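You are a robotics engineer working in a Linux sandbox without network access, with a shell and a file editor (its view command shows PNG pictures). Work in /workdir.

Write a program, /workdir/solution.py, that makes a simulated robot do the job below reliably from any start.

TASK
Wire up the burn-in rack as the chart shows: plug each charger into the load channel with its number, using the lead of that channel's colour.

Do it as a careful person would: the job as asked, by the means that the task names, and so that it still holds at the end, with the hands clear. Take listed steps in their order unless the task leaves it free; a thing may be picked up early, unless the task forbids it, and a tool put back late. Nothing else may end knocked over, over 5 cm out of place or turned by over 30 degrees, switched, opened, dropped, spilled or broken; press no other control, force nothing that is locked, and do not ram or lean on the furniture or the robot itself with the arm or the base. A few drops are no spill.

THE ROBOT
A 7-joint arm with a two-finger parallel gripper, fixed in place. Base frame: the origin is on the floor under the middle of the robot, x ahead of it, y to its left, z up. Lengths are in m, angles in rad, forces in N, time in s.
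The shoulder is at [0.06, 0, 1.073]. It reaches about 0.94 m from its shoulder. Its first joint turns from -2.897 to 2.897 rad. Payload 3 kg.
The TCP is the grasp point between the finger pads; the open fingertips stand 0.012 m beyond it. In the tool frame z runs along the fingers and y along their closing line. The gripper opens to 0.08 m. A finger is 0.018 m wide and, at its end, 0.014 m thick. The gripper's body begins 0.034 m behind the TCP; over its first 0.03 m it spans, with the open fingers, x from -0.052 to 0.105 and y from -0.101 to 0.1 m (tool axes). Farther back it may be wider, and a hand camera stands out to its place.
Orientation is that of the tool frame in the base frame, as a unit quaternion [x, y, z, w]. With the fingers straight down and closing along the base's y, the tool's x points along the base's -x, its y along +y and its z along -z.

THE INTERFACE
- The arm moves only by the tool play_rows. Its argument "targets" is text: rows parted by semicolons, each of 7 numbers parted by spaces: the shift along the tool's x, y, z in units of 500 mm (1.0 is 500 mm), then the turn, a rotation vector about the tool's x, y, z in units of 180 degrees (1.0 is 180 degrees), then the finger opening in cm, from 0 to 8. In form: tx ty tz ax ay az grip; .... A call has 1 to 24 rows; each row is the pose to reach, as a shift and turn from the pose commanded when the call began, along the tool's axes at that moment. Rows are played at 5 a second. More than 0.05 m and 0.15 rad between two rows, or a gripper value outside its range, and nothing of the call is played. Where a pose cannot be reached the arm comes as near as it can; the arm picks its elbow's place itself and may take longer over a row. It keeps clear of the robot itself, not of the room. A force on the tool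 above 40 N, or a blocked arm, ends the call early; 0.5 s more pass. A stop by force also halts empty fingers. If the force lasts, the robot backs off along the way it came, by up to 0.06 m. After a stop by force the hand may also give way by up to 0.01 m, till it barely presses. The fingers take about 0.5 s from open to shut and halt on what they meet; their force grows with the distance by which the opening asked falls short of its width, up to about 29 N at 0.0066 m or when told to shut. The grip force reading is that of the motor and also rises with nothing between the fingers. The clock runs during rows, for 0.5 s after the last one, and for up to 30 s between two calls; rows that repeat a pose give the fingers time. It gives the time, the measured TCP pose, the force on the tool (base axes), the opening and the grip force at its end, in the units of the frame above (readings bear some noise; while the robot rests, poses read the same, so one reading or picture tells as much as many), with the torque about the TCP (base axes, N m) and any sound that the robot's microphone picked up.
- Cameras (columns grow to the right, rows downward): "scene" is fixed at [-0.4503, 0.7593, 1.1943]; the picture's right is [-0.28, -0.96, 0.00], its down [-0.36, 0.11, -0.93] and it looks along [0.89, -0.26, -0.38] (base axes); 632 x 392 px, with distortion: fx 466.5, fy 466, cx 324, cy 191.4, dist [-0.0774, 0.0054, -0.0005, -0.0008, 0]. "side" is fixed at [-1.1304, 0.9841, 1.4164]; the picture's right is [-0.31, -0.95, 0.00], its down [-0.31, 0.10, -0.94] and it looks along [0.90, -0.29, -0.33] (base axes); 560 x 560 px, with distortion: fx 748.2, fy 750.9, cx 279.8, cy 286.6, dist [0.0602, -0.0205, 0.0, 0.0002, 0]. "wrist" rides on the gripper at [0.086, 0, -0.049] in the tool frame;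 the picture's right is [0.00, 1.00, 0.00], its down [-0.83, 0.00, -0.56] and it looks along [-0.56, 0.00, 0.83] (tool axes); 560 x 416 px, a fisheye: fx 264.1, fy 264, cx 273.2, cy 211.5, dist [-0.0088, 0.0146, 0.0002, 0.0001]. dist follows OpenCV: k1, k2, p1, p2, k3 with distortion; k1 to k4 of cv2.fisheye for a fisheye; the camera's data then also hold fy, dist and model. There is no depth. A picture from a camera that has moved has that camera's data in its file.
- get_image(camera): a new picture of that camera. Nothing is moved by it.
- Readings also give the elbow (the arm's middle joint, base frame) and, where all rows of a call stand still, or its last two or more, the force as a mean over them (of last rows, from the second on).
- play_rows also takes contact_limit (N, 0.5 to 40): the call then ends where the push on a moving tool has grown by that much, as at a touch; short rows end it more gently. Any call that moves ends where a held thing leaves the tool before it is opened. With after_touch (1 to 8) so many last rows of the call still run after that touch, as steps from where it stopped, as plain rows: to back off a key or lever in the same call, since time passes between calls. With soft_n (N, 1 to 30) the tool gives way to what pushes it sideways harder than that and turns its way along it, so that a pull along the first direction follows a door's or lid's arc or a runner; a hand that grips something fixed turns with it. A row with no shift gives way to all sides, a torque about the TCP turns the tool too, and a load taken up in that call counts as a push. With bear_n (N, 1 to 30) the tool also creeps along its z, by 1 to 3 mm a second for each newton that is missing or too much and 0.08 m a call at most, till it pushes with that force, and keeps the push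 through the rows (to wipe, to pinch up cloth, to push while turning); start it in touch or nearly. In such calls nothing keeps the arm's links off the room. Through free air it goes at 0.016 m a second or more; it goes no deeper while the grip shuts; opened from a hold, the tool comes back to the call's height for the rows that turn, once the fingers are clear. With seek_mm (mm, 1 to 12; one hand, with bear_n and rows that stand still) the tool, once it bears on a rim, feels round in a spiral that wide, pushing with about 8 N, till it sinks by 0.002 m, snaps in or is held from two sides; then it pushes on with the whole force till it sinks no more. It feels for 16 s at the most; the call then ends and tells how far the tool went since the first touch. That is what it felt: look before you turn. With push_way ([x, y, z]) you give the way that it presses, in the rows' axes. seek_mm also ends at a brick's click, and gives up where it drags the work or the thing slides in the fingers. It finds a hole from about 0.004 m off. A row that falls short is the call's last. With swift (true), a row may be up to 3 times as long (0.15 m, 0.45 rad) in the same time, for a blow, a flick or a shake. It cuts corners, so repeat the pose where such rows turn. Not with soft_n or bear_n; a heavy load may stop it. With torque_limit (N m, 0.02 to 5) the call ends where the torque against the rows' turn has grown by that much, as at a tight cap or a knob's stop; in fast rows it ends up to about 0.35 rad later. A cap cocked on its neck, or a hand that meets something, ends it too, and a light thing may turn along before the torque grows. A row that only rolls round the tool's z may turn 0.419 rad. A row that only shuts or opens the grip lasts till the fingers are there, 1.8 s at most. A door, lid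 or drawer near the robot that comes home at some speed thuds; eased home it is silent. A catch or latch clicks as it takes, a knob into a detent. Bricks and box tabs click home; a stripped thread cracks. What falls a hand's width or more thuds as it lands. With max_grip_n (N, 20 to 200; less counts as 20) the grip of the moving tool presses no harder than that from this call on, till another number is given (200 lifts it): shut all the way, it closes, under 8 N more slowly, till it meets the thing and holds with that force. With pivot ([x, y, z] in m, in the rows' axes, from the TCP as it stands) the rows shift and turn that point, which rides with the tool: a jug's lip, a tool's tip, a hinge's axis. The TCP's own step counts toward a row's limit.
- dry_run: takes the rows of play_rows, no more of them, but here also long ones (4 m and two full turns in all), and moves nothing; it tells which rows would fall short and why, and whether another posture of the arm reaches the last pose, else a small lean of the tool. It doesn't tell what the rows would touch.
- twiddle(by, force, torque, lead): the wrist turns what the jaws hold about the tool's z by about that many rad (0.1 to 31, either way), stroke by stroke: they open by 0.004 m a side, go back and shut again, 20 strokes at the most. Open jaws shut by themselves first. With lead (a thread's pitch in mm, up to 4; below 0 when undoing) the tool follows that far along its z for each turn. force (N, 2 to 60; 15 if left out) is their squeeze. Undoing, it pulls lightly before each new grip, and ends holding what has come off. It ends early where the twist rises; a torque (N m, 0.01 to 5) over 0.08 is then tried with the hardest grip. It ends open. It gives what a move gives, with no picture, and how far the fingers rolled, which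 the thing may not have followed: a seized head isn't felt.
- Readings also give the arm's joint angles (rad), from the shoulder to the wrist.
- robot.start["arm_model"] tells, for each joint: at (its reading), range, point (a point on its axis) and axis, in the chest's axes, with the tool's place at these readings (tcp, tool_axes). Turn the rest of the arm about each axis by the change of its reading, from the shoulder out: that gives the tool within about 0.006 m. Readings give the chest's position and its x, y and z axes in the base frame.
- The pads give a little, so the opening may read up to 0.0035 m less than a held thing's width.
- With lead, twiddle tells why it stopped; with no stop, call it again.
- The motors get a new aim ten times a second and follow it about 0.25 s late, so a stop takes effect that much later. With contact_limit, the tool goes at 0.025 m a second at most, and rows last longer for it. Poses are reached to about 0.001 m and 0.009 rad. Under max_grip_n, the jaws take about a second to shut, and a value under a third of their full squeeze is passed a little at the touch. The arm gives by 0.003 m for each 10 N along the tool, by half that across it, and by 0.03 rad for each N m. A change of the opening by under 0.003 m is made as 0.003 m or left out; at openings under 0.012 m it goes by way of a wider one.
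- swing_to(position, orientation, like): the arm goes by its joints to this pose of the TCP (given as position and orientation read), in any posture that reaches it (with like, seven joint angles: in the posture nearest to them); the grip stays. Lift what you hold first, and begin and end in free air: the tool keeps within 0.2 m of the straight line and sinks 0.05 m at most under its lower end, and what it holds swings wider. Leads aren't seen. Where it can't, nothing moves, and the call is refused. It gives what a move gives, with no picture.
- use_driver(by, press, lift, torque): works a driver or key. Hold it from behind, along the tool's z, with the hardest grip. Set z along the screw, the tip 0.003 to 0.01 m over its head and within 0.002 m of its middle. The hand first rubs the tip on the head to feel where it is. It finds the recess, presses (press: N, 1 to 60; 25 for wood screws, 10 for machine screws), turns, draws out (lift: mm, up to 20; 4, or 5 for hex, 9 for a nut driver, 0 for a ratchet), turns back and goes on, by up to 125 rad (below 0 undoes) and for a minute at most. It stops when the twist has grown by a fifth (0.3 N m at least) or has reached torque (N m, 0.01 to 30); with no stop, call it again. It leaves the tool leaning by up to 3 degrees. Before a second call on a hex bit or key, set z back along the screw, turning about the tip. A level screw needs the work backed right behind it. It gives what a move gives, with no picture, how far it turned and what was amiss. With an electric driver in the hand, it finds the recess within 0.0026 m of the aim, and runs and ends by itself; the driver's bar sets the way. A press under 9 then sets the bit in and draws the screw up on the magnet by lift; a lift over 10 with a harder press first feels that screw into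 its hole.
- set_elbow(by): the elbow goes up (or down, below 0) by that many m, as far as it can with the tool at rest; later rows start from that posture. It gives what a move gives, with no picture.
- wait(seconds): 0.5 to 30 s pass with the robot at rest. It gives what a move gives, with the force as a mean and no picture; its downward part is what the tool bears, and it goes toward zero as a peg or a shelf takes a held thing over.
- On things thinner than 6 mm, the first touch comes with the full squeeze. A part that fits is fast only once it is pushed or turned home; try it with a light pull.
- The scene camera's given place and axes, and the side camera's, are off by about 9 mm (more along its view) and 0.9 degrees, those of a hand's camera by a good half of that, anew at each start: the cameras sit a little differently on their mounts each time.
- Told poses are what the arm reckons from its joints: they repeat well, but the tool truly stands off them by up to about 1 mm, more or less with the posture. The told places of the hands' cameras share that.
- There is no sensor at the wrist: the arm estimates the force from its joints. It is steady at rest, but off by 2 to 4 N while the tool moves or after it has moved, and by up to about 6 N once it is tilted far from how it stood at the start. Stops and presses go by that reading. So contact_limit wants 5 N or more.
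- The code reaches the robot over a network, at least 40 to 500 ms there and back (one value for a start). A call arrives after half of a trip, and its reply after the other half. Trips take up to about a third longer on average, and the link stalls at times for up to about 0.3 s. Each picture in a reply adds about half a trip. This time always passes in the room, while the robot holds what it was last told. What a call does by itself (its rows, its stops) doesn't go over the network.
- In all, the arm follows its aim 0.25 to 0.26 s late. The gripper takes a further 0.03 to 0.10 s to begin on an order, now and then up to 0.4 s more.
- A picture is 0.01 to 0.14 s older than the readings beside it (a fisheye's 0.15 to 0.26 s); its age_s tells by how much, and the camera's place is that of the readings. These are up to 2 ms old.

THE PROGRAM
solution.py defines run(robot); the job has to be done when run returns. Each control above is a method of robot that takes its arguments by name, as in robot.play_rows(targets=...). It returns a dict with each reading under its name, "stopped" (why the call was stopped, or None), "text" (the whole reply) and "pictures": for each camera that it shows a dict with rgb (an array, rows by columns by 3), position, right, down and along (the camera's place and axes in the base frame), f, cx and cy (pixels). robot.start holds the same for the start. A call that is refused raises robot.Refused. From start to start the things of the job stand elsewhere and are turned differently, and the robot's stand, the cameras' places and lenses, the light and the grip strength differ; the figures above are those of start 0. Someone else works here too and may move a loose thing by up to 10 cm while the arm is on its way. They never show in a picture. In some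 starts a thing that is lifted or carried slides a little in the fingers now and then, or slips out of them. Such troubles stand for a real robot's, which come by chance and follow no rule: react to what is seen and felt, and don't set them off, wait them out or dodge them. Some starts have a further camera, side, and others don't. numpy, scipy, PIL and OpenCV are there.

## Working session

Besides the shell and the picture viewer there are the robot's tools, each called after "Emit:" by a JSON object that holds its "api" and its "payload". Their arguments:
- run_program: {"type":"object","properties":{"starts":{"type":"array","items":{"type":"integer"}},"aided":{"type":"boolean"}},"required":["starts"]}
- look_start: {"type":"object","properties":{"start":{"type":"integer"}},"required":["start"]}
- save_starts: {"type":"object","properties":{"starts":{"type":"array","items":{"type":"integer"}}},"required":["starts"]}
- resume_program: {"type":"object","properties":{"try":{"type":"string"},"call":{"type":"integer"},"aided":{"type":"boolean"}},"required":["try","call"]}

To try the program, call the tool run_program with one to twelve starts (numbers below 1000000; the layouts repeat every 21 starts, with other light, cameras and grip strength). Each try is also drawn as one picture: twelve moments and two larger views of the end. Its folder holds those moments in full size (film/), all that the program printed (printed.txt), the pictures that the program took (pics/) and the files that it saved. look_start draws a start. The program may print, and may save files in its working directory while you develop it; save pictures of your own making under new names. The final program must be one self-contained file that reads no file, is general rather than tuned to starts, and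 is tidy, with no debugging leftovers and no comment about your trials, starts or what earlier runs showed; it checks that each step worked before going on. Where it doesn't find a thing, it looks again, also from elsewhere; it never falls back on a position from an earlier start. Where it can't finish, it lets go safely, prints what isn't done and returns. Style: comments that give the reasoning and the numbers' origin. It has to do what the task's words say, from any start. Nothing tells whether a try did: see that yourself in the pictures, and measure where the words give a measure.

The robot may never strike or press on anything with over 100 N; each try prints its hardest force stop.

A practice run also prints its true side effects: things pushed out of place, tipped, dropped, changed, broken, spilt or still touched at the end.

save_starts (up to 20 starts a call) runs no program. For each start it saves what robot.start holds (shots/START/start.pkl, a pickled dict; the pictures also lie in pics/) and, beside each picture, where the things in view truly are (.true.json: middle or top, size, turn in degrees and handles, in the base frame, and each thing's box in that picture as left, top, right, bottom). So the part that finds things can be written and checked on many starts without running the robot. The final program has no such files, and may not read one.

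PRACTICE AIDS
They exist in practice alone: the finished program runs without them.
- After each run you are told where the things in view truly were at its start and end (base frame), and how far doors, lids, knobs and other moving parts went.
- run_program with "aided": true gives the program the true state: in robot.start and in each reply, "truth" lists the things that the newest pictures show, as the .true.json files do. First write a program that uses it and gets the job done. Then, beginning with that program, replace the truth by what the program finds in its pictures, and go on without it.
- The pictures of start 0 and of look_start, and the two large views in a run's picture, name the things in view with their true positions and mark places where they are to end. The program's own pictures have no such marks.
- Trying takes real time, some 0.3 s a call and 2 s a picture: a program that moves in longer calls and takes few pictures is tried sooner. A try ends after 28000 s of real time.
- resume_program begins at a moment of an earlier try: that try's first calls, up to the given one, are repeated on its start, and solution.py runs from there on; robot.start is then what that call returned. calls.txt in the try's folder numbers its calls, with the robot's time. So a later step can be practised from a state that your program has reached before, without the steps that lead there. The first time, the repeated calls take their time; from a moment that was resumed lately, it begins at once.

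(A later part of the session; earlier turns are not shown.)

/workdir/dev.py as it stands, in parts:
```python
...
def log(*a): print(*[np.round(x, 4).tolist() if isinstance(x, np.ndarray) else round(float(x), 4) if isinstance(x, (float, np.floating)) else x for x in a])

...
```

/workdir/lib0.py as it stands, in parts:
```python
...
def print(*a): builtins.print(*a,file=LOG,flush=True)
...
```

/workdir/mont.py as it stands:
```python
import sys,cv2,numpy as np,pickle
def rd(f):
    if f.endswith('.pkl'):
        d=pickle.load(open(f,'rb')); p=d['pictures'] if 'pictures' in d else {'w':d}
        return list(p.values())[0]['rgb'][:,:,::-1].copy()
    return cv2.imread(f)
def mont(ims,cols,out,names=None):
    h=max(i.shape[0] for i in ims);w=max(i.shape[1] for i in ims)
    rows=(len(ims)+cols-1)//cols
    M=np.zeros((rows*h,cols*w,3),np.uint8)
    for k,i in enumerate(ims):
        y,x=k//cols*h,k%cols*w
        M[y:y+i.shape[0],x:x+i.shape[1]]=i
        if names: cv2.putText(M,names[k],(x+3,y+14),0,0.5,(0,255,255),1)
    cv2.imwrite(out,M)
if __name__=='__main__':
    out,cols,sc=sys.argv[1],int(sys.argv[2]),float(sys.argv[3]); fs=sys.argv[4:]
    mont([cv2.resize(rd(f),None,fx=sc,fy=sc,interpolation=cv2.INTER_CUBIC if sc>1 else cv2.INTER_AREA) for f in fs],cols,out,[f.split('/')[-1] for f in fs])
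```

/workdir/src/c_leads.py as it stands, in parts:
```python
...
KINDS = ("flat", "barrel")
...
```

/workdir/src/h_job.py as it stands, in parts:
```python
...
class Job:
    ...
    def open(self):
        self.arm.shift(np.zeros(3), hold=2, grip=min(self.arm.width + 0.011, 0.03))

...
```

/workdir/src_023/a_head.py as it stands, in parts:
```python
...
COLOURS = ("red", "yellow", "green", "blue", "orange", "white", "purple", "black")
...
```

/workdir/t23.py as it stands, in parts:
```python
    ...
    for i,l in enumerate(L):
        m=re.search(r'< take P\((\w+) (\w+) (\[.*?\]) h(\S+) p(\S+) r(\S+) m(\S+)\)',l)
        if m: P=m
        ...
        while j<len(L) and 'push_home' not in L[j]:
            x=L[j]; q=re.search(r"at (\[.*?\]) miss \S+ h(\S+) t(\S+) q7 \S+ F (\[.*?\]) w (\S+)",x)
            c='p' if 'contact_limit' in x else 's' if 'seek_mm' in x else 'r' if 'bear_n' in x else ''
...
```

View /workdir/v/a.png

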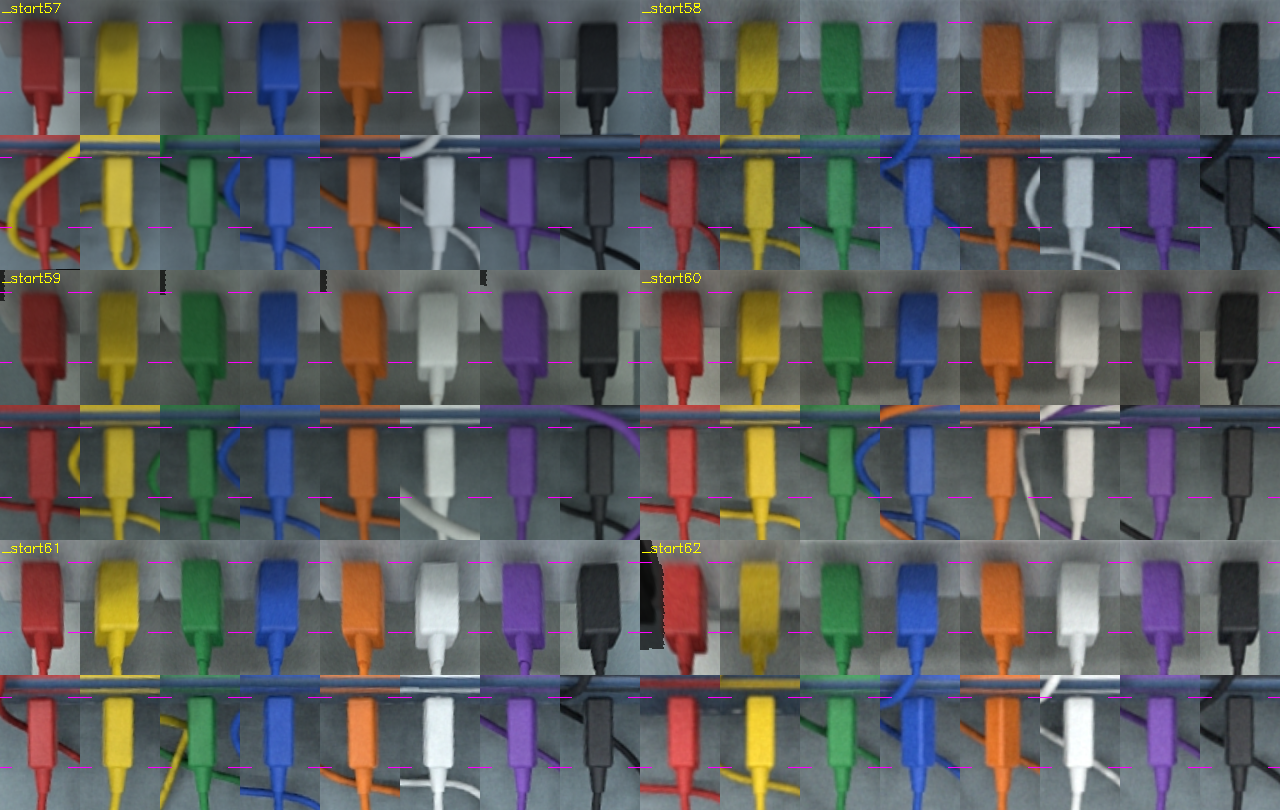

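```bash
cd /workdir; cat dev.py; cat see.py why.py mid.py full.py crop.py; grep -h "edges" runs/029_*/log.txt | awk '{print $2,$3}' | sort -n | awk '{a[NR]=$0} END {for(i=1;i<=20;i++) print a[int(NR*i/20)]}'; for s in 43 52 53 54 55 56 57 58 59 60 61 62; do echo "== $s"; grep "edges" runs/029_start$s/log.txt | tr -d '[],' | awk '{printf "%.2f/%d:%.1f,%.1f,%.0f  ", $2,$3,$5*1000,$6*1000,$8*1000} END {print ""}'; done
```

```text
import numpy as np, cv2, pickle, glob, os, sys, time
os.chdir('/workdir')
for f in sorted(glob.glob('src/[a-w]_*.py')): exec(compile(open(f).read(), f, 'exec'))
from mont import mont
def loadv(f, frame=None, mount=None):
    d = pickle.load(open(f, 'rb')); p = d['picture']; p['rgb'] = cv2.imdecode(p['rgb'], 1)
    v = View(p, d['width'], d['mount'] if mount is None else mount); v.frame = frame or Frame(*d['frame']); v.mount = d['mount'] if mount is None else mount
    v.place(v.frame, v.mount); v.truth = d['truth']; v.meta = d; v.name = f; v.index=int(f[-7:-4]); return v
def log(*a): print(*[np.round(x, 4).tolist() if isinstance(x, np.ndarray) else round(float(x), 4) if isinstance(x, (float, np.floating)) else x for x in a])

def rundir(s): return sorted(glob.glob(f'runs/01[234]_start{s}'))[-1]
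def views(s): return [loadv(f) for f in sorted(glob.glob(rundir(s)+'/w*.pkl'))[-9:]]
def ortho(V,res=0.0015,ur=(-0.52,0.5),nr=(-0.3,0.03),h=0.003):
    G=plane(np.arange(*ur,res),np.arange(nr[1],nr[0],-res),h); out=np.zeros(G.shape,np.uint8); best=np.full(G.shape[:2],9.)
    for v in V:
        im,seen=v.sample(G); d=np.linalg.norm(G-v.at,axis=-1)**2/v.at[2]; m=seen&(d<best); out[m]=im[m]; best[m]=d[m]
    return out[:,:,::-1].copy()
import json
PAL=np.uint8([(40,40,220),(0,220,240),(60,180,40),(230,90,30),(0,130,255),(255,255,255),(200,40,150),(0,0,0),(150,150,150),(90,70,70)])
def draw(sh,plugs=(),sc=1):
    im=PAL[sh.owners]
    for p in plugs:
        q=sh.cells(p.at+np.array([[-1,-1],[1,-1],[1.6,0],[1,1],[-1,1]])*(BODY_HALF,WIDTH[p.kind]/2)@p.axes[:2])
        cv2.polylines(im,[np.rint(q).astype(np.int32)],True,(255,255,0) if p.kind==0 else (255,0,255),1)
        cv2.putText(im,'',(0,0),0,.3,(0,0,0))
    return im[::-1].copy()
def truths(s,fr):
    tr=json.load(open(glob.glob(f'shots/{s}/pics/*scene*.true.json')[0]))['things']; out={}
    for t in tr:
        w=t['name'].split()
        if w[-1]=='plug':
            h=np.radians(t['yaw']+90)-fr.yaw; out[COLOURS.index(w[0]),KINDS.index(w[1])]=(fr.into(t['centre']),h)
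    return out
import re
def scans_of(d):
    L=open(d+'/log.txt').read().split('\n'); out=[]
    for i,l in enumerate(L):
        if '> scan' in l:
            nx=[x for x in L[i+1:i+20] if x.startswith(' >')]
            out.append(([int(m.group(1)) for x in L[i:i+14] for m in [re.search(r'look w(\d+)',x)] if m][:4],nx[0][3:16] if nx else '',[int(re.search(r'push_home (\d) (\d)',L[a]).group(1))*2+int(re.search(r'push_home (\d) (\d)',L[a]).group(2)) for a in range(i) if '> push_home' in L[a] and next((x for x in L[a+1:] if 'push_home' in x),'').strip()=='< push_home True']))
    return out
class FakeRobot:
    Refused=KeyError
    def __init__(s,k): s.start=pickle.load(open(f'shots/{k%21}/start.pkl','rb'))
def job_at(d,k):
    w,nx,done=scans_of(d)[k]; V=[loadv(f'{d}/w{i:03d}.pkl') for i in w]; m=V[0].meta
    arm=Arm(FakeRobot(int(d.split('start')[1]))); arm.frame=V[0].frame; arm.mount=m['mount']
    rack=Rack(arm.frame); rack.adopt(np.array([*m['mount'],*m['frame'],*m['chargers'][:4],0,0,0,np.pi/2])); job=Job(arm,rack)
    job.seated.reshape(-1)[done]=True
    it=iter(V)
    def sheet_from(station,middle,reach):
        v=next(it); return Sheet(v,np.array([v.meta['at'][0],0]),reach)
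    job.sheet_from=sheet_from; job.V=V; job.did=nx
    return job
# see.py run:idx ... : picture, and its sheet with the plugs found
exec(open('dev.py').read())
ims=[]
for a in sys.argv[2:]:
    s,w=a.split(':'); v=loadv(f'runs/{sys.argv[1]}_start{s}/w{int(w):03d}.pkl')
    sh=Sheet(v,v.at*(1,1,0)+(v.meta['at']-v.at)*(1,1,0),0.13); ps=[p for c in range(8) for p in sh.plugs(c).values()]
    im=cv2.resize(v.rgb[::-1,::-1,::-1],None,fx=0.7,fy=0.7); d=draw(sh,ps); o=np.zeros((im.shape[0],262,3),np.uint8); o[:d.shape[0],:d.shape[1]]=d[:im.shape[0],:262]
    im=np.hstack([im,o]); cv2.putText(im,a,(2,12),0,.45,(0,255,255),1); ims.append(im)
    print(a,[(COLOURS[p.channel],p.kind,round(p.misfit,2)) for p in ps])
mont(ims,2,'v/a.png')
# why.py 'run glob' 'pattern' [max]: the last picture before each trouble that matches, rectified and classified
exec(open('dev.py').read())
import re
ims=[]
for d in sorted(glob.glob(sys.argv[1])):
    L=open(d+'/log.txt').read().split('\n'); w=None; at=None; name=''
    for i,l in enumerate(L):
        m=re.search(r'look w(\d+)',l)
        if m: w=int(m.group(1))
        m=re.search(r"< look_for \['S', 'P\((\w+) (\w+) (\[.*?\]) (.*?)\)",l)
        if m: at=np.array(eval(m.group(3))); name=m.group(1)+' '+m.group(2)+' '+m.group(4)
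        if re.search(sys.argv[2],l) and at is not None:
            v=loadv(f'{d}/w{w:03d}.pkl'); G=plane(at[0]+np.arange(-0.11,0.11,0.0007),at[1]+np.arange(0.09,-0.09,-0.0007),0.005)
            im=v.sample(G)[0][:,:,::-1].copy()
            cv2.putText(im,'%s w%d L%d %.3f %.3f'%(d[-2:],w,i+1,at[0],at[1]),(2,12),0,.42,(0,255,255),1); cv2.putText(im,name,(2,26),0,.42,(0,255,255),1); cv2.circle(im,(157,128),2,(255,0,255),-1)
            ims.append(im)
print(len(ims)); mont(ims[:int(sys.argv[3]) if len(sys.argv)>3 else 20],4,'v/a.png')
# mid.py dir idx... : the middle of hand pictures
exec(open('dev.py').read())
ims=[]
for a in sys.argv[1:]:
    if a.startswith('runs'): d=a; continue
    v=loadv(f'{d}/w{int(a):03d}.pkl'); im=cv2.resize(v.rgb[::-1,::-1,::-1][0:270,140:440],None,fx=1.2,fy=1.2,interpolation=cv2.INTER_CUBIC)
    cv2.putText(im,d[-8:]+' '+a,(3,15),0,.5,(0,255,255),1); ims.append(im)
mont(ims,min(4,len(ims)),'v/a.png')
exec(open('dev.py').read())
ims=[]
for a in sys.argv[1:]:
    if a.startswith('runs'): d=a; continue
    v=loadv(f'{d}/w{int(a):03d}.pkl'); im=cv2.resize(v.rgb[::-1,::-1,::-1],None,fx=1.5,fy=1.5,interpolation=cv2.INTER_CUBIC)
    cv2.putText(im,d[-8:]+' '+a,(3,15),0,.5,(0,255,255),1); ims.append(im)
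mont(ims,min(2,len(ims)),'v/a.png')
exec(open('dev.py').read())
# crop.py dir idx:u:n ...
ims=[]
for a in sys.argv[1:]:
    if a.startswith('runs'): d=a; continue
    i,u,n=a.split(':'); v=loadv(f'{d}/w{int(i):03d}.pkl'); c=np.array([float(u),float(n),0.005])
    G=c+plane(np.arange(-45,45,.25),np.arange(45,-45,-.25),0)*.001
    im=v.sample(G)[0][:,:,::-1].copy(); cv2.putText(im,d[-8:]+' '+i,(3,15),0,.5,(0,255,255),1); ims.append(im)
mont(ims,min(5,len(ims)),'v/a.png')
0.1304 84
0.1575 89
0.167 110
0.1804 108
0.1899 183
0.2123 93
0.2404 138
0.27 176
0.2796 167
0.2932 200
0.3097 173
0.325 157
0.334 235
0.3478 176
0.3631 131
0.3723 70
0.3934 115
0.4063 184
0.4357 202
0.5856 53
== 43
0.19/1250:0.0,0.0,0  0.17/150:0.0,-0.0,-1  0.35/246:-0.2,0.2,-0  0.16/152:0.4,0.2,1  0.15/157:0.1,0.2,-0  0.37/238:-0.1,0.5,-0  0.16/78:-0.5,0.6,2  0.33/135:-0.3,0.4,3  0.16/101:-0.3,0.9,-1  0.46/158:-0.0,0.6,3  0.21/127:0.3,0.7,0  0.35/184:0.1,0.7,-0  0.14/83:0.5,1.0,-1  0.20/157:0.3,0.9,-0  0.22/133:0.2,1.2,-1  0.29/200:-0.1,0.9,-0  0.21/116:0.3,1.3,-1  0.30/161:0.2,1.4,0  0.23/154:0.3,0.8,-2  0.37/193:0.5,1.2,-0  0.31/172:-0.2,0.6,-2  0.36/122:-0.4,1.1,-2  
== 52
0.20/1277:0.0,0.0,0  0.33/104:-0.3,-1.3,1  0.28/177:-0.1,0.2,-1  0.22/109:0.2,0.4,-2  0.33/174:-0.1,0.5,-2  0.31/165:-0.1,0.1,-3  0.27/245:0.1,0.6,0  0.31/244:0.4,-0.2,-0  0.27/176:0.4,0.3,0  0.12/78:0.5,0.1,-3  0.29/131:-0.1,0.1,-3  0.44/66:1.2,-6.8,80  0.32/191:0.2,0.2,2  0.33/153:0.1,0.2,-2  0.29/231:-0.0,0.6,-0  0.31/242:-0.0,0.1,0  0.29/171:0.1,0.4,-2  0.18/166:0.2,-0.1,1  0.39/249:-0.0,-0.1,1  0.22/143:0.1,0.2,0  0.33/57:-2.5,-16.3,-116  0.16/137:0.0,-0.1,2  0.34/218:0.3,0.2,0  0.37/152:-0.4,-0.3,-5  0.36/216:0.0,0.1,-2  0.27/217:0.1,0.1,0  0.35/145:0.4,-0.1,0  0.13/156:0.2,0.5,2  0.28/205:-0.1,0.3,-1  0.16/143:0.0,0.6,0  0.38/179:-0.2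,-0.1,-5  0.12/82:-0.2,0.2,2  0.14/84:0.6,0.0,0  0.37/131:0.6,0.2,3  0.37/127:-0.0,-0.0,-4  0.45/190:-0.1,0.3,-3  0.32/196:-0.1,0.1,-0  0.27/128:0.3,0.2,1  
== 53
0.22/1275:0.0,0.0,0  0.12/73:0.3,0.0,-3  0.31/149:0.2,0.1,0  0.18/107:0.0,0.4,0  0.41/161:-0.2,0.9,0  0.25/174:-0.0,-0.3,1  0.32/235:-0.2,0.3,0  0.13/149:0.1,0.1,1  0.33/186:-0.0,0.4,0  0.19/156:-0.1,-0.0,0  0.33/232:-0.3,0.2,0  0.18/94:-0.2,-0.5,3  0.35/158:0.1,0.1,3  0.17/139:0.0,0.6,1  0.34/184:-0.1,0.2,1  0.24/118:-0.1,0.1,2  0.25/148:0.0,0.1,3  0.38/132:0.1,0.6,0  0.40/183:0.1,0.5,-2  0.37/204:-0.2,0.2,1  0.34/150:0.0,0.0,3  
== 54
0.20/1256:0.0,0.0,0  0.09/84:0.1,-0.5,3  0.26/159:0.3,0.0,2  0.12/157:0.3,-0.2,1  0.25/259:0.2,0.4,1  0.13/84:0.6,0.3,0  0.28/137:-0.1,-0.1,0  0.14/116:0.4,0.2,2  0.34/155:0.2,0.3,0  0.17/108:0.0,0.3,2  0.33/157:-0.0,0.1,-1  0.44/146:-0.2,0.1,4  0.26/222:0.0,0.3,0  0.31/242:0.0,0.2,-1  0.29/171:0.3,0.3,-1  0.17/107:-0.1,0.1,-1  0.31/173:-0.1,0.4,0  0.12/132:0.2,-0.3,0  0.26/184:-0.1,0.3,-0  0.18/131:0.3,-0.1,0  0.36/195:0.2,0.1,3  0.19/152:0.1,0.1,1  0.39/217:0.1,-0.2,-0  0.45/137:0.2,-0.1,2  0.37/186:-0.1,-0.0,-2  0.33/188:0.1,0.1,-1  0.36/144:0.1,-0.1,0  
== 55
0.27/1298:0.0,0.0,0  0.18/92:0.4,-0.0,-1  0.34/183:0.2,0.2,1  0.19/126:0.8,-1.3,-8  0.39/171:0.0,0.4,-0  0.19/152:0.3,-0.3,1  0.38/197:0.1,0.0,-1  0.18/164:0.3,-0.2,1  0.33/235:0.0,0.5,0  0.21/155:0.4,0.1,-2  0.40/245:0.2,0.0,3  0.21/93:0.1,-0.7,4  0.39/139:0.4,-0.0,2  0.30/149:0.1,-0.0,3  0.41/199:0.3,0.0,1  0.27/122:0.5,1.3,-7  0.42/146:0.1,-0.2,4  0.42/155:0.0,0.5,1  0.42/184:0.0,0.4,1  0.48/205:-0.0,0.0,3  0.30/143:0.6,0.0,2  
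== 56
0.23/1292:0.0,0.0,0  0.18/126:-0.1,0.1,1  0.41/186:0.0,0.7,-1  0.20/127:-0.5,0.4,-2  0.31/181:0.2,0.4,0  0.13/82:-0.2,-0.0,1  0.31/130:-0.3,0.3,-3  0.15/98:0.1,0.1,-1  0.40/132:-0.1,0.7,-2  0.19/137:-0.1,-0.1,0  0.37/202:0.2,-0.0,3  0.12/136:-0.2,0.0,0  0.42/197:0.0,0.8,-1  0.16/151:0.2,0.1,1  0.33/199:0.3,0.6,0  0.17/147:0.1,0.1,0  0.45/205:-0.1,-0.1,-0  0.43/124:0.1,0.4,-3  0.41/184:-0.2,-0.0,-2  0.45/189:0.1,0.1,3  0.33/140:0.4,0.1,1  
== 57
0.25/1255:0.0,0.0,0  0.14/95:0.1,-0.4,3  0.13/83:0.6,4.4,22  0.28/138:0.6,4.8,17  0.15/85:0.7,4.1,22  0.30/132:0.5,4.7,18  0.16/89:1.1,4.2,21  0.32/184:0.7,4.5,17  0.28/251:0.9,5.1,20  0.34/239:0.6,4.3,20  0.28/142:0.7,4.5,20  0.16/117:0.7,4.9,17  0.34/158:1.1,4.5,22  0.13/103:1.0,4.6,15  0.16/102:1.0,4.3,17  0.34/144:0.6,5.1,15  0.16/131:0.5,4.8,17  0.34/163:0.6,5.4,15  0.19/145:1.2,4.6,8  0.28/192:0.7,5.5,17  0.18/141:0.5,5.0,16  0.35/186:0.8,4.9,20  0.17/161:0.7,5.1,17  0.35/200:0.6,5.4,17  0.26/153:1.0,6.0,7  0.32/191:0.7,4.9,18  0.40/109:-0.1,3.4,-9  0.35/192:0.7,4.8,14  0.35/180:0.8,4.9,19  0.38/135:0.5,5.0,17  
== 58
0.24/1312:0.0,0.0,0  0.19/175:0.0,0.5,1  0.28/261:-0.0,0.3,-0  0.18/89:0.0,-0.4,-1  0.32/144:-0.1,-0.0,-1  0.16/158:-0.0,-0.1,0  0.31/198:-0.0,0.4,-0  0.16/161:-0.3,-0.0,-0  0.32/241:0.0,0.3,1  0.16/95:-0.2,-0.2,3  0.30/144:-0.2,0.1,1  0.18/108:-0.1,-0.2,-0  0.39/155:-0.1,0.1,2  0.19/115:0.0,0.4,0  0.42/141:-0.1,-0.0,-2  0.17/141:-0.0,0.6,-5  0.46/178:-0.2,0.1,1  0.40/125:-0.0,0.5,0  0.37/190:-0.3,0.5,-1  0.42/191:-0.1,0.4,1  0.42/146:0.1,0.2,-1  
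== 59
0.24/1270:0.0,0.0,0  0.28/34:-8.6,-35.7,28  0.33/177:-0.3,0.4,-1  0.15/102:0.4,-0.3,-2  0.35/151:-0.4,0.5,1  0.19/159:0.5,-0.1,-2  0.26/217:-0.0,0.6,-1  0.29/187:0.4,1.0,2  0.39/221:0.0,0.9,-0  0.19/183:0.3,-0.3,-0  0.27/215:-0.5,0.6,-0  0.19/103:-0.0,-0.1,3  0.16/107:0.1,0.5,5  0.30/130:0.3,1.6,8  0.19/98:0.5,0.9,10  0.34/133:0.1,1.6,7  0.41/120:-0.1,0.8,-0  0.29/179:0.1,2.0,5  0.39/190:0.1,1.5,6  0.27/137:0.2,1.7,6  0.10/96:0.6,2.8,-3  0.26/141:0.1,1.9,5  0.23/155:0.7,1.2,5  0.40/152:0.2,1.3,9  0.39/123:-0.0,1.3,2  0.26/167:0.0,1.9,4  0.34/181:0.1,1.3,4  0.34/119:0.4,2.0,4  
== 60
0.24/1282:0.0,0.0,0  0.13/90:-0.3,-0.3,5  0.28/166:-0.0,-0.0,1  0.18/108:-0.5,-0.1,-0  0.37/152:0.2,-0.1,12  0.17/110:0.1,-0.2,-0  0.30/168:0.1,0.0,3  0.35/176:-0.1,-0.0,-4  0.32/254:0.3,0.4,1  0.36/236:-0.1,0.6,1  0.38/154:-0.3,0.9,-0  0.14/147:0.0,0.1,1  0.29/222:0.0,0.3,-1  0.20/162:-0.1,0.3,1  0.33/222:0.1,0.4,3  0.18/77:-0.1,0.2,0  0.33/137:0.1,-0.5,-5  0.20/157:-0.0,0.2,2  0.38/228:-0.3,0.2,-0  0.19/107:-0.2,0.1,0  0.40/137:-0.0,-0.0,-3  0.24/138:-0.1,-0.1,-0  0.37/162:0.0,0.5,2  0.45/127:-0.1,-0.7,-5  0.46/190:0.1,0.2,-2  0.35/195:0.0,-0.2,4  0.43/140:-0.1,0.3,-0  
== 61
0.28/1239:0.0,0.0,0  0.37/70:1.9,-14.3,92  0.20/95:0.1,2.3,18  0.29/152:0.7,3.4,10  0.41/54:-8.9,-0.9,55  0.36/182:0.4,2.7,14  0.32/112:1.5,-4.2,58  0.37/251:0.4,2.9,14  0.50/91:0.2,-7.2,55  0.36/199:0.6,2.9,15  0.21/172:0.7,3.6,14  0.37/208:0.6,3.2,10  0.18/187:0.6,3.2,14  0.40/221:0.6,3.6,12  0.59/53:-1.5,1.7,64  0.45/142:1.0,3.4,11  0.22/58:5.2,3.1,9  0.40/115:0.9,3.7,12  0.27/58:4.5,3.0,11  0.39/115:0.6,4.0,10  0.40/120:0.5,3.4,8  0.38/191:0.6,3.9,10  0.44/202:0.5,3.3,11  0.46/145:0.4,3.4,11  
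== 62
0.21/1157:0.0,0.0,0  0.13/73:0.1,0.3,1  0.23/147:0.0,0.6,2  0.14/98:0.3,1.9,-8  0.29/180:0.3,0.4,4  0.18/131:0.0,0.3,1  0.33/197:-0.2,0.4,3  0.15/143:0.1,0.5,1  0.27/235:-0.1,0.3,2  0.18/146:0.1,0.6,1  0.32/225:-0.2,0.1,-1  0.19/83:0.3,0.3,2  0.27/156:0.0,0.2,2  0.12/140:-0.1,0.5,2  0.38/189:-0.0,0.2,-3  0.55/55:2.6,-9.1,144  0.28/166:-0.2,0.2,1  0.28/167:0.0,0.2,1  0.40/222:-0.2,0.2,0  0.36/202:0.0,-0.1,2  0.36/131:0.2,0.4,5  
```

```bash
cd /workdir; python3 crop.py runs/029_start57 15:0.146:-0.188 16:0.146:-0.188 17:0.146:-0.188 18:0.146:-0.188;  f(){ n=$(grep -n "^ *#$2 " runs/029_start$1/log.txt | cut -d: -f1); s=$(head -$n runs/029_start$1/log.txt | grep -n "> push_home" | tail -1 | cut -d: -f1); e=$(head -$n runs/029_start$1/log.txt | grep -n "< push_home" | tail -1 | cut -d: -f1); echo "=== $1 $2"; head -$s runs/029_start$1/log.txt | grep -E "< look_for|< take|look w|edges" | tail -6;  sed -n "$((s)),$((e-3))p" runs/029_start$1/log.txt | sed -e 's/ Q \[[^]]*\]//' -e 's/stopped in row \([0-9]*\): the force on the tool changed.*/TOUCH\1/' -e 's/^ *//' -e 's/the tool went since the first touch//' -e 's/q7 [-0-9.]* //' | cut -c1-200; }; f 57 269; f 43 161; f 52 441; f 52 481; f 52 720; f 59 393; f 56 109
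```

```text
=== 57 269
           look w051 [-0.0873, -0.1168, 0.1506] t 460.1
         < look_for ['S', 'P(red barrel [-0.1603, -0.176, 0.0057] h-2.67 p0.00 r-0.04 m0.06)']
         look w052 [-0.1643, -0.1696, 0.0848] t 468.1
       < take P(red barrel [-0.16, -0.1764, 0.0062] h-2.68 p-0.04 r0.00 m0.03)
       look w053 [-0.217, -0.0594, 0.1098] t 482.3
       edges 0.1305 103 bank [0.001, 0.0046, 0.0, 0.0151]
> push_home 0 1 [[0.01, -0.015, 0.07], [0.01, -0.004, 0], [-0.016, -0.001, 0]] 
#249 t485 10 at [-214.9, -31.2, 41.6] miss 0.9 h0.01 t0.14 F [-1.3, -1.0, -0.8] w 0.0099 
#250 t486 3 at [-215.5, -30.6, 41.3] miss 0.0 h0.02 t0.14 F [-0.8, -0.6, -2.6] w 0.0099 
#251 t490 24 at [-215.7, -23.1, 41.4] miss 11.4 h0.02 t0.13 F [2.3, -5.1, 0.2] w 0.0099 {'contact_limit': 24} TOUCH18
#252 t491 1 at [-215.6, -23.2, 41.3] miss 0.1 h0.01 t0.14 F [2.0, -4.7, 0.2] w 0.0099 
#253 t492 2 at [-215.5, -24.6, 41.0] miss 1.6 h0.01 t0.14 F [2.1, 1.2, -1.5] w 0.0099 
#254 t509 6 at [-215.1, -22.3, 42.3] miss 2.6 h0.02 t0.11 F [0.4, -7.9, -1.3] w 0.0099 {'seek_mm': 4, 'bear_n': 24} : [0.0014, 0.0009, 0.001]
#255 t510 1 at [-215.1, -22.3, 42.3] miss 0.0 h0.02 t0.11 F [-0.6, -8.4, -1.9] w 0.0099 
#256 t511 2 at [-215.0, -22.2, 42.3] miss 0.4 h0.02 t0.11 F [-0.6, -8.3, -1.9] w 0.0099 
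#257 t512 2 at [-214.9, -22.5, 42.2] miss 2.7 h0.03 t0.12 F [-4.0, -0.3, -4.2] w 0.0099 
#258 t529 6 at [-215.9, -21.6, 44.5] miss 2.7 h0.03 t0.10 F [-0.8, -8.8, -1.8] w 0.0099 {'seek_mm': 8, 'bear_n': 24} : [0.0, 0.001, 0.0024]
#259 t530 1 at [-215.9, -21.6, 44.5] miss 0.0 h0.03 t0.10 F [4.5, -14.4, 2.5] w 0.0099 
#260 t531 2 at [-215.9, -21.7, 44.4] miss 2.3 h0.03 t0.11 F [0.9, -7.0, -0.7] w 0.0099 
=== 43 161
           look w037 [0.0288, -0.1175, 0.1493] t 236.3
         < look_for ['S', 'P(blue barrel [-0.0255, -0.1812, 0.0061] h-2.73 p0.00 r0.12 m0.06)']
         look w038 [-0.0278, -0.1779, 0.0854] t 244.5
       < take P(blue barrel [-0.0247, -0.1816, 0.0079] h-2.72 p-0.06 r0.27 m0.04)
       look w039 [-0.0311, -0.0606, 0.11] t 259.0
       edges 0.161 152 bank [0.0004, 0.0002, 0.0, 0.0006]
> push_home 3 1 [[0.0223, -0.015, 0.07], [0.0223, -0.004, 0], [-0.016, -0.001, 0]] 
#143 t262 11 at [-30.9, -30.8, 37.2] miss 0.9 h-0.01 t0.06 F [0.1, -0.3, -0.4] w 0.0101 
#144 t263 3 at [-30.0, -32.0, 37.1] miss 0.8 h0.00 t0.06 F [0.1, 0.2, -0.2] w 0.01 
#145 t268 24 at [-30.3, -22.8, 35.2] miss 10.0 h0.00 t0.05 F [0.5, -2.9, -2.2] w 0.01 {'contact_limit': 24} TOUCH19
#146 t268 1 at [-30.3, -22.8, 35.0] miss 0.2 h0.00 t0.05 F [0.4, -0.5, -4.9] w 0.01 
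#147 t270 2 at [-30.4, -25.4, 35.1] miss 0.4 h0.00 t0.05 F [-0.7, -2.0, -5.6] w 0.01 
#148 t287 6 at [-30.1, -22.4, 35.4] miss 3.0 h0.02 t0.05 F [0.7, -7.4, -1.5] w 0.01 {'seek_mm': 4, 'bear_n': 24} : [0.0025, -0.0005, 0.0004]
#149 t287 1 at [-30.1, -22.4, 35.4] miss 0.0 h0.02 t0.05 F [-10.1, -6.5, -8.9] w 0.01 
#150 t288 2 at [-29.9, -22.5, 35.4] miss 2.9 h0.02 t0.05 F [-10.9, 0.8, -9.8] w 0.01 
#151 t306 6 at [-31.5, -22.6, 34.4] miss 1.9 h-0.03 t0.10 F [-1.2, -8.2, -2.0] w 0.01 {'seek_mm': 8, 'bear_n': 24} : [-0.0001, 0.0016, -0.0011]
#152 t306 1 at [-31.5, -22.6, 34.4] miss 0.0 h-0.03 t0.10 F [-6.6, -2.2, -10.5] w 0.01 
=== 52 441
           look w099 [-0.0561, -0.1171, 0.1512] t 748.1
         < look_for ['S', 'P(white barrel [0.0091, -0.1868, 0.0059] h2.73 p0.00 r0.08 m0.07)']
         look w100 [0.0106, -0.1839, 0.0853] t 754.8
       < take P(white barrel [0.0092, -0.1872, 0.0052] h2.75 p-0.14 r0.01 m0.06)
       look w101 [0.0921, -0.0601, 0.1097] t 767.3
       edges 0.2175 143 bank [0.0001, 0.0002, 0.0, 0.0003]
> push_home 5 1 [[0.024, -0.015, 0.07], [0.024, -0.004, 0], [-0.016, -0.001, 0]] 
#422 t770 12 at [93.8, -29.7, 39.1] miss 0.7 h-0.00 t0.14 F [-0.3, -0.7, 0.0] w 0.0101 
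#423 t772 3 at [93.8, -29.6, 39.1] miss 0.8 h-0.00 t0.14 F [-0.3, -0.9, 0.2] w 0.0101 
#424 t777 24 at [93.5, -20.2, 37.3] miss 9.8 h-0.00 t0.13 F [-0.6, -1.4, -4.5] w 0.0101 {'contact_limit': 24} TOUCH21
#425 t777 1 at [93.5, -20.2, 37.2] miss 0.1 h-0.00 t0.13 F [-0.1, -3.0, -5.7] w 0.0101 
#426 t778 2 at [93.4, -23.5, 37.1] miss 0.3 h-0.00 t0.13 F [2.9, -2.3, -6.4] w 0.0101 
#427 t795 6 at [94.2, -20.8, 37.8] miss 2.9 h0.03 t0.14 F [0.2, -8.9, -1.2] w 0.0101 {'seek_mm': 4, 'bear_n': 24} : [0.0022, 0.001, 0.0003]
#428 t796 1 at [94.2, -20.8, 37.8] miss 0.0 h0.03 t0.14 F [-0.4, -8.7, -7.7] w 0.0101 
#429 t797 2 at [94.2, -20.8, 37.8] miss 0.3 h0.03 t0.14 F [-0.4, -8.6, -7.8] w 0.0101 
#430 t798 2 at [94.2, -20.8, 37.7] miss 3.0 h0.03 t0.14 F [-0.0, -3.3, -11.0] w 0.0101 
#431 t815 6 at [95.1, -22.3, 36.5] miss 2.1 h0.06 t0.19 F [0.1, -9.8, -1.3] w 0.0101 {'seek_mm': 8, 'bear_n': 24} : [-0.0003, -0.0015, -0.0012]
#432 t816 1 at [95.1, -22.3, 36.5] miss 0.0 h0.06 t0.19 F [-1.2, -8.3, -3.6] w 0.0101 
#433 t817 2 at [95.1, -22.3, 36.5] miss 0.1 h0.06 t0.19 F [-1.1, -8.2, -3.7] w 0.0101 
=== 52 481
       look w106 [0.0816, -0.0975, 0.1483] t 855.4
     < look_for ['S', 'P(white barrel [0.0115, -0.1587, 0.0056] h2.54 p0.00 r0.02 m0.08)']
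     look w107 [0.0129, -0.1555, 0.0849] t 862.0
   < take P(white barrel [0.0109, -0.1589, 0.0051] h2.46 p-0.17 r0.04 m0.08)
   look w108 [0.0926, -0.06, 0.1106] t 874.1
   edges 0.3324 57 bank [-0.0025, -0.0163, 0.0, -0.116]
> push_home 5 1 [[0.024, -0.015, 0.07], [0.024, -0.004, 0], [0.016, -0.001, 0]] 
#463 t877 10 at [92.9, -32.3, 38.3] miss 0.4 h-0.00 t0.17 F [0.5, -1.5, 0.4] w 0.014 
#464 t878 3 at [93.9, -31.5, 38.3] miss 0.9 h-0.00 t0.16 F [-0.1, -1.9, 0.2] w 0.014 
#465 t883 24 at [93.3, -23.0, 36.4] miss 10.6 h0.00 t0.16 F [-1.0, -1.7, -1.4] w 0.014 {'contact_limit': 24} TOUCH21
#466 t884 1 at [93.4, -23.3, 37.5] miss 1.1 h0.00 t0.16 F [-0.9, -1.4, -1.2] w 0.0138 
#467 t885 2 at [93.8, -26.6, 37.6] miss 0.5 h-0.00 t0.16 F [-0.7, -0.8, -1.1] w 0.0138 
#468 t902 6 at [93.9, -22.7, 37.9] miss 3.9 h-0.00 t0.16 F [-0.9, -9.2, -0.0] w 0.014 {'seek_mm': 4, 'bear_n': 24} : [0.0007, -0.0001, 0.0006]
#469 t903 1 at [93.9, -22.6, 37.8] miss 0.1 h-0.00 t0.16 F [-2.0, -9.4, 2.3] w 0.0138 
#470 t904 2 at [94.1, -22.6, 37.7] miss 0.2 h-0.00 t0.16 F [-1.8, -9.3, 2.2] w 0.0138 
#471 t905 2 at [94.6, -22.7, 37.5] miss 3.0 h-0.00 t0.17 F [-0.3, -1.7, -0.1] w 0.0138 
#472 t922 6 at [100.7, -22.3, 36.3] miss 6.3 h-0.00 t0.17 F [-1.1, -9.0, 0.4] w 0.0138 {'seek_mm': 8, 'bear_n': 24} : [0.0044, -0.0043, -0.0011]
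#473 t923 1 at [100.7, -22.3, 36.3] miss 0.0 h-0.00 t0.17 F [-1.1, -7.7, 2.9] w 0.0138 
=== 52 720
           look w152 [0.0676, -0.1177, 0.1503] t 1324.3
         < look_for ['S', 'P(black barrel [0.1462, -0.1881, 0.0076] h2.76 p0.00 r0.69 m0.09)']
         look w153 [0.1469, -0.1838, 0.0848] t 1331.2
       < take P(black barrel [0.1481, -0.1879, 0.0059] h2.78 p0.05 r0.35 m0.14)
       look w154 [0.2161, -0.06, 0.1099] t 1344.3
       edges 0.1181 82 bank [-0.0002, 0.0002, 0.0, 0.002]
> push_home 7 1 [[0.024, -0.015, 0.07], [0.024, -0.004, 0], [-0.016, -0.001, 0]] 
#703 t1348 12 at [216.8, -32.1, 39.2] miss 0.6 h-0.00 t0.06 F [-1.1, -3.4, -0.3] w 0.0101 
#704 t1349 3 at [217.0, -32.1, 39.3] miss 0.7 h0.01 t0.05 F [-0.4, -4.0, -0.3] w 0.0101 
#705 t1351 24 at [216.7, -31.6, 40.0] miss 18.4 h0.01 t0.05 F [-0.2, -4.7, 1.7] w 0.0101 {'contact_limit': 24} TOUCH10
#706 t1352 1 at [216.7, -31.4, 40.0] miss 0.1 h0.00 t0.06 F [-0.4, -4.8, 0.3] w 0.0101 
#707 t1353 2 at [216.6, -34.3, 40.0] miss 0.2 h0.01 t0.06 F [-0.4, -1.6, -0.8] w 0.0101 
#708 t1363 6 at [217.0, -26.4, 42.7] miss 8.3 h-0.02 t0.02 F [1.2, -10.9, -0.3] w 0.0101 {'seek_mm': 4, 'bear_n': 24} : [0.0034, 0.0035, 0.0023] stopped in row 6: it sank and bears again, or is held f
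#709 t1364 1 at [217.0, -26.4, 42.7] miss 0.0 h-0.02 t0.02 F [0.6, -2.0, -0.4] w 0.0101 
#710 t1364 2 at [217.0, -26.4, 42.6] miss 3.0 h-0.02 t0.02 F [1.3, 5.2, -2.9] w 0.0101 
#711 t1372 6 at [216.9, -26.2, 44.0] miss 1.4 h-0.02 t-0.02 F [0.6, -9.9, -0.1] w 0.0101 {'seek_mm': 8, 'bear_n': 24} : [0.0002, 0.0003, 0.0011] stopped in row 6: it sank and bears again, or is held f
#712 t1373 1 at [216.8, -26.3, 44.0] miss 0.1 h-0.02 t-0.02 F [0.8, -1.8, -0.6] w 0.0101 
=== 59 393
           look w093 [0.1365, -0.1164, 0.1498] t 799.4
         < look_for ['S', 'P(black barrel [0.2057, -0.175, 0.0076] h-2.88 p0.00 r0.73 m0.08)']
         look w094 [0.2059, -0.1732, 0.0855] t 808.0
       < take P(black barrel [0.2072, -0.1739, 0.0063] h-2.85 p0.08 r0.51 m0.10)
       look w095 [0.2168, -0.0596, 0.1094] t 825.4
       edges 0.1868 103 bank [-0.0, -0.0001, 0.0, 0.0033]
> push_home 7 1 [[-0.0049, -0.015, 0.07], [-0.0049, -0.004, 0], [0.016, -0.001, 0]] 
#375 t829 10 at [218.0, -33.9, 41.8] miss 2.0 h0.00 t0.11 F [-0.1, -4.5, 0.8] w 0.0099 
#376 t830 3 at [217.7, -34.0, 41.6] miss 2.0 h-0.00 t0.11 F [1.5, -9.3, 1.1] w 0.0099 
#377 t833 24 at [216.9, -33.0, 42.9] miss 18.1 h0.00 t0.12 F [-0.8, -4.7, 1.2] w 0.0099 {'contact_limit': 24} TOUCH9
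#378 t834 1 at [216.9, -33.0, 43.0] miss 0.1 h-0.00 t0.12 F [-0.8, -2.4, -0.3] w 0.0099 
#379 t836 2 at [216.7, -35.9, 42.9] miss 0.2 h-0.00 t0.12 F [-0.8, -0.6, -0.9] w 0.0099 
#380 t842 6 at [218.3, -27.1, 46.6] miss 9.8 h0.00 t0.09 F [-0.6, -9.6, 1.5] w 0.0099 {'seek_mm': 4, 'bear_n': 24} : [0.005, 0.0035, 0.0042] stopped in row 6: it sank and bears again, or is held from 
#381 t843 1 at [218.3, -27.1, 46.6] miss 0.0 h0.00 t0.09 F [-0.2, -1.8, 0.3] w 0.0099 
#382 t844 2 at [218.1, -28.0, 46.5] miss 2.0 h0.00 t0.09 F [0.7, 4.7, -0.5] w 0.0099 
#383 t862 6 at [219.2, -26.9, 50.6] miss 4.4 h0.03 t0.06 F [-0.5, -8.6, 0.5] w 0.0099 {'seek_mm': 8, 'bear_n': 24} : [0.0016, -0.0001, 0.0038]
#384 t863 1 at [219.2, -26.9, 50.6] miss 0.0 h0.03 t0.06 F [-2.6, -9.8, -3.0] w 0.0099 
=== 56 109
   look w021 [0.1105, -0.1199, 0.1702] t 168.2
   look w022 [0.3293, -0.1204, 0.1694] t 173.8
       look w023 [0.066, -0.0585, 0.1496] t 179.5
     < look_for ['S', 'P(black flat [0.1346, -0.0885, 0.0045] h-0.41 p0.00 r0.00 m0.05)']
     look w024 [0.1331, -0.0929, 0.0845] t 183.2
   < take P(black flat [0.135, -0.0885, 0.0035] h-0.40 p0.05 r0.00 m0.04)
> push_home 7 0 [[0, -0.012, 0]] 
#87 t203 5 at [217.3, 61.9, 122.2] miss 0.4 h0.00 t0.06 F [0.1, -0.7, -1.0] w 0.0144 
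#88 t205 3 at [216.4, 62.7, 122.0] miss 0.8 h0.00 t0.06 F [0.1, -1.0, -0.8] w 0.0144 
#89 t209 24 at [217.2, 69.1, 121.0] miss 12.6 h-0.00 t0.05 F [3.0, -4.0, -0.4] w 0.0144 {'contact_limit': 24} TOUCH18
#90 t210 1 at [217.1, 68.9, 121.2] miss 0.3 h-0.00 t0.05 F [3.2, -3.0, -2.3] w 0.0144 
#91 t212 2 at [216.4, 67.0, 122.6] miss 1.9 h-0.00 t0.05 F [1.3, -0.5, -0.3] w 0.0144 
#92 t222 6 at [217.2, 71.5, 124.1] miss 4.8 h-0.01 t-0.03 F [1.4, -9.9, -0.2] w 0.0148 {'seek_mm': 4, 'bear_n': 24} : [0.0021, 0.0021, 0.0025] stopped in row 6: it sank and bears again, or is held fro
#93 t224 5 at [217.4, 71.7, 123.3] miss 1.1 h-0.00 t0.02 F [2.6, -24.0, 5.6] w 0.0148 {'bear_n': 24}
#94 t226 5 at [217.4, 71.1, 121.0] miss 1.1 h-0.00 t0.10 F [2.4, -24.3, 6.1] w 0.0148 {'bear_n': 24}
#95 t228 5 at [217.5, 70.8, 119.2] miss 1.4 h0.01 t0.17 F [2.8, -24.6, 5.2] w 0.0148 {'bear_n': 24}
#96 t230 6 at [217.5, 73.3, 123.8] miss 1.9 h-0.00 t-0.03 F [2.9, -20.8, 3.3] w 0.0148 {'bear_n': 24}
#97 t231 1 at [217.5, 73.5, 123.8] miss 0.1 h-0.00 t-0.03 F [2.9, -22.1, 3.6] w 0.0148 
#98 t232 2 at [217.5, 73.5, 123.6] miss 4.9 h-0.00 t-0.02 F [1.8, -6.3, -0.8] w 0.0148 
```

View /workdir/v/a.png

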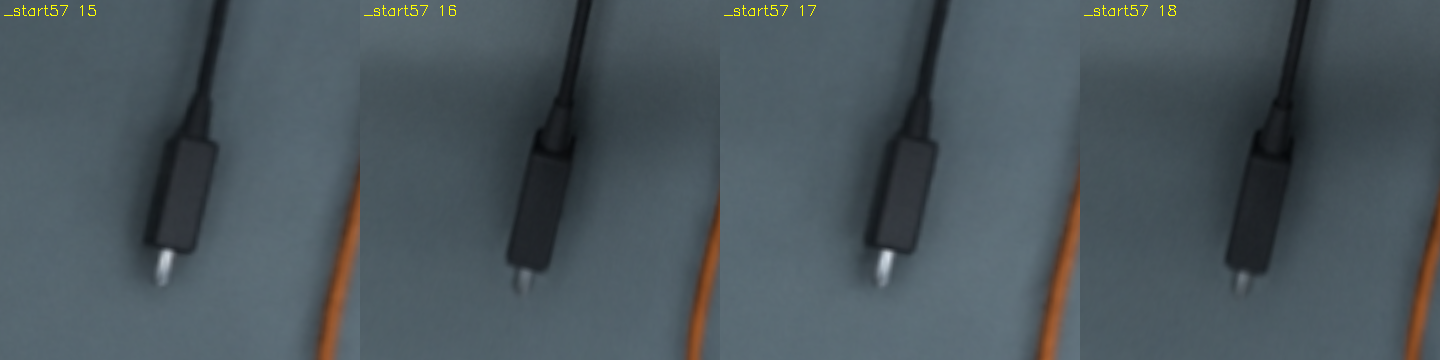

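```bash
cd /workdir; cat > t33.py <<'E'
exec(open('dev.py').read())
def takes(pattern):
    out=[]
    for d in sorted(glob.glob(pattern)):
        L=open(d+'/log.txt').read().split('\n'); looks=[]; cur=None
        for i,l in enumerate(L):
            m=re.search(r'look w(\d+)',l)
            if m: looks.append(int(m.group(1)))
            m=re.search(r"< take P\((\w+) (\w+) (\[.*?\]) h(\S+) p(\S+) r(\S+) m(\S+)\)",l)
            if m: cur=dict(d=d,ch=COLOURS.index(m.group(1)),kind=KINDS.index(m.group(2)),at=np.array(eval(m.group(3))),h=float(m.group(4)),p=float(m.group(5)),r=float(m.group(6)),m=float(m.group(7)),w=looks[-2:],line=i)
            if '> push_home' in l and cur:
                j=next(k for k in range(i,len(L)) if '< push_home' in L[k] or 'TROUBLE' in L[k])
                rows=[x for x in L[i+1:j] if re.match(r'\s*#\d',x)]
                at=[np.array(eval(re.search(r'at (\[.*?\])',x).group(1))) for x in rows]
                ok='True' in L[j]
                k=next((k for k,x in enumerate(rows) if 'contact_limit' in x),None)
                if k is None: cur=None; continue
                cur.update(ok=ok,first='snap' in rows[k] or 'snap' in rows[k+1],went=at[-2][1]-at[k-1][1]-12 if ok else np.nan,dz=at[-2][2]-at[k-1][2], f=eval(re.search(r'F (\[.*?\])',rows[k-1]).group(1))[1])
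                out.append(cur); cur=None
    return out
if sys.argv[0]=='t33.py':
  T=takes(sys.argv[1])
  for kind in (0,1):
    for ch in range(8):
        t=[x for x in T if x['ch']==ch and x['kind']==kind]
        print(KINDS[kind],COLOURS[ch],'n',len(t),'ok',sum(x['ok'] for x in t),'first',sum(x['first'] for x in t),'went',np.round(sorted(x['went'] for x in t if x['ok']),1),'pitch %.2f+-%.2f'%(np.mean([x['p'] for x in t]),np.std([x['p'] for x in t])))
E
python3 t33.py 'runs/029_*'
```

```text
flat red n 12 ok 12 first 11 went [1.4 1.8 1.8 1.9 2.  2.1 2.3 2.3 2.6 2.6 2.7 2.8] pitch 0.01+-0.02
flat yellow n 12 ok 12 first 12 went [-0.2  0.8  1.   1.9  1.9  2.   2.6  2.9  2.9  2.9  2.9  3.1] pitch 0.01+-0.02
flat green n 12 ok 12 first 11 went [1.3 1.3 1.8 1.8 2.  2.  2.4 2.4 2.5 2.7 2.7 3.1] pitch -0.01+-0.02
flat blue n 12 ok 12 first 11 went [1.3 1.5 1.6 1.6 1.6 1.6 1.8 1.8 1.9 2.6 2.9 3. ] pitch 0.01+-0.02
flat orange n 12 ok 12 first 10 went [1.3 1.4 1.5 1.6 1.8 1.8 2.  2.1 2.3 2.3 2.3 5.1] pitch -0.00+-0.02
flat white n 12 ok 12 first 9 went [-0.3  0.6  2.2  2.3  2.6  3.   3.2  3.3  3.6  3.7  6.3  7.3] pitch -0.10+-0.09
flat purple n 12 ok 12 first 12 went [-2.6 -1.7  0.1  0.8  1.2  1.3  1.5  1.7  1.7  2.   2.1  3.4] pitch -0.00+-0.02
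flat black n 13 ok 12 first 11 went [0.6 0.6 0.9 1.  1.  1.6 1.6 1.6 1.9 2.  2.1 2.7] pitch 0.00+-0.02
barrel red n 13 ok 12 first 8 went [-1.7 -0.8 -0.8 -0.2  0.2  0.4  1.2  1.5  1.6  1.7  3.4  3.7] pitch -0.03+-0.03
barrel yellow n 12 ok 12 first 9 went [-1.2 -0.5  0.2  0.5  0.5  0.6  0.9  0.9  1.2  1.5  1.7  2.3] pitch -0.03+-0.05
barrel green n 12 ok 12 first 8 went [-0.   0.   0.5  0.5  0.5  0.7  0.7  1.3  1.3  1.4  2.   2.5] pitch -0.04+-0.05
barrel blue n 13 ok 12 first 11 went [-0.2 -0.1  0.1  0.2  0.4  0.5  0.6  1.1  1.4  1.8  1.9  2.6] pitch -0.02+-0.05
barrel orange n 12 ok 12 first 11 went [0.2 0.3 0.6 0.7 0.8 0.9 0.9 1.9 2.2 2.3 2.6 7.7] pitch -0.00+-0.02
barrel white n 14 ok 12 first 5 went [0.1 0.9 1.9 2.1 2.2 2.2 2.3 2.5 3.  3.6 4.  5. ] pitch -0.10+-0.04
barrel purple n 12 ok 12 first 10 went [-0.1  0.   0.   0.7  1.   1.2  1.7  1.9  2.1  2.1  2.4  2.7] pitch -0.03+-0.05
barrel black n 16 ok 12 first 5 went [-3.2 -3.1 -2.9 -2.8 -2.2 -2.1 -1.5 -1.3 -1.  -0.6  0.4  4.5] pitch 0.03+-0.06
```

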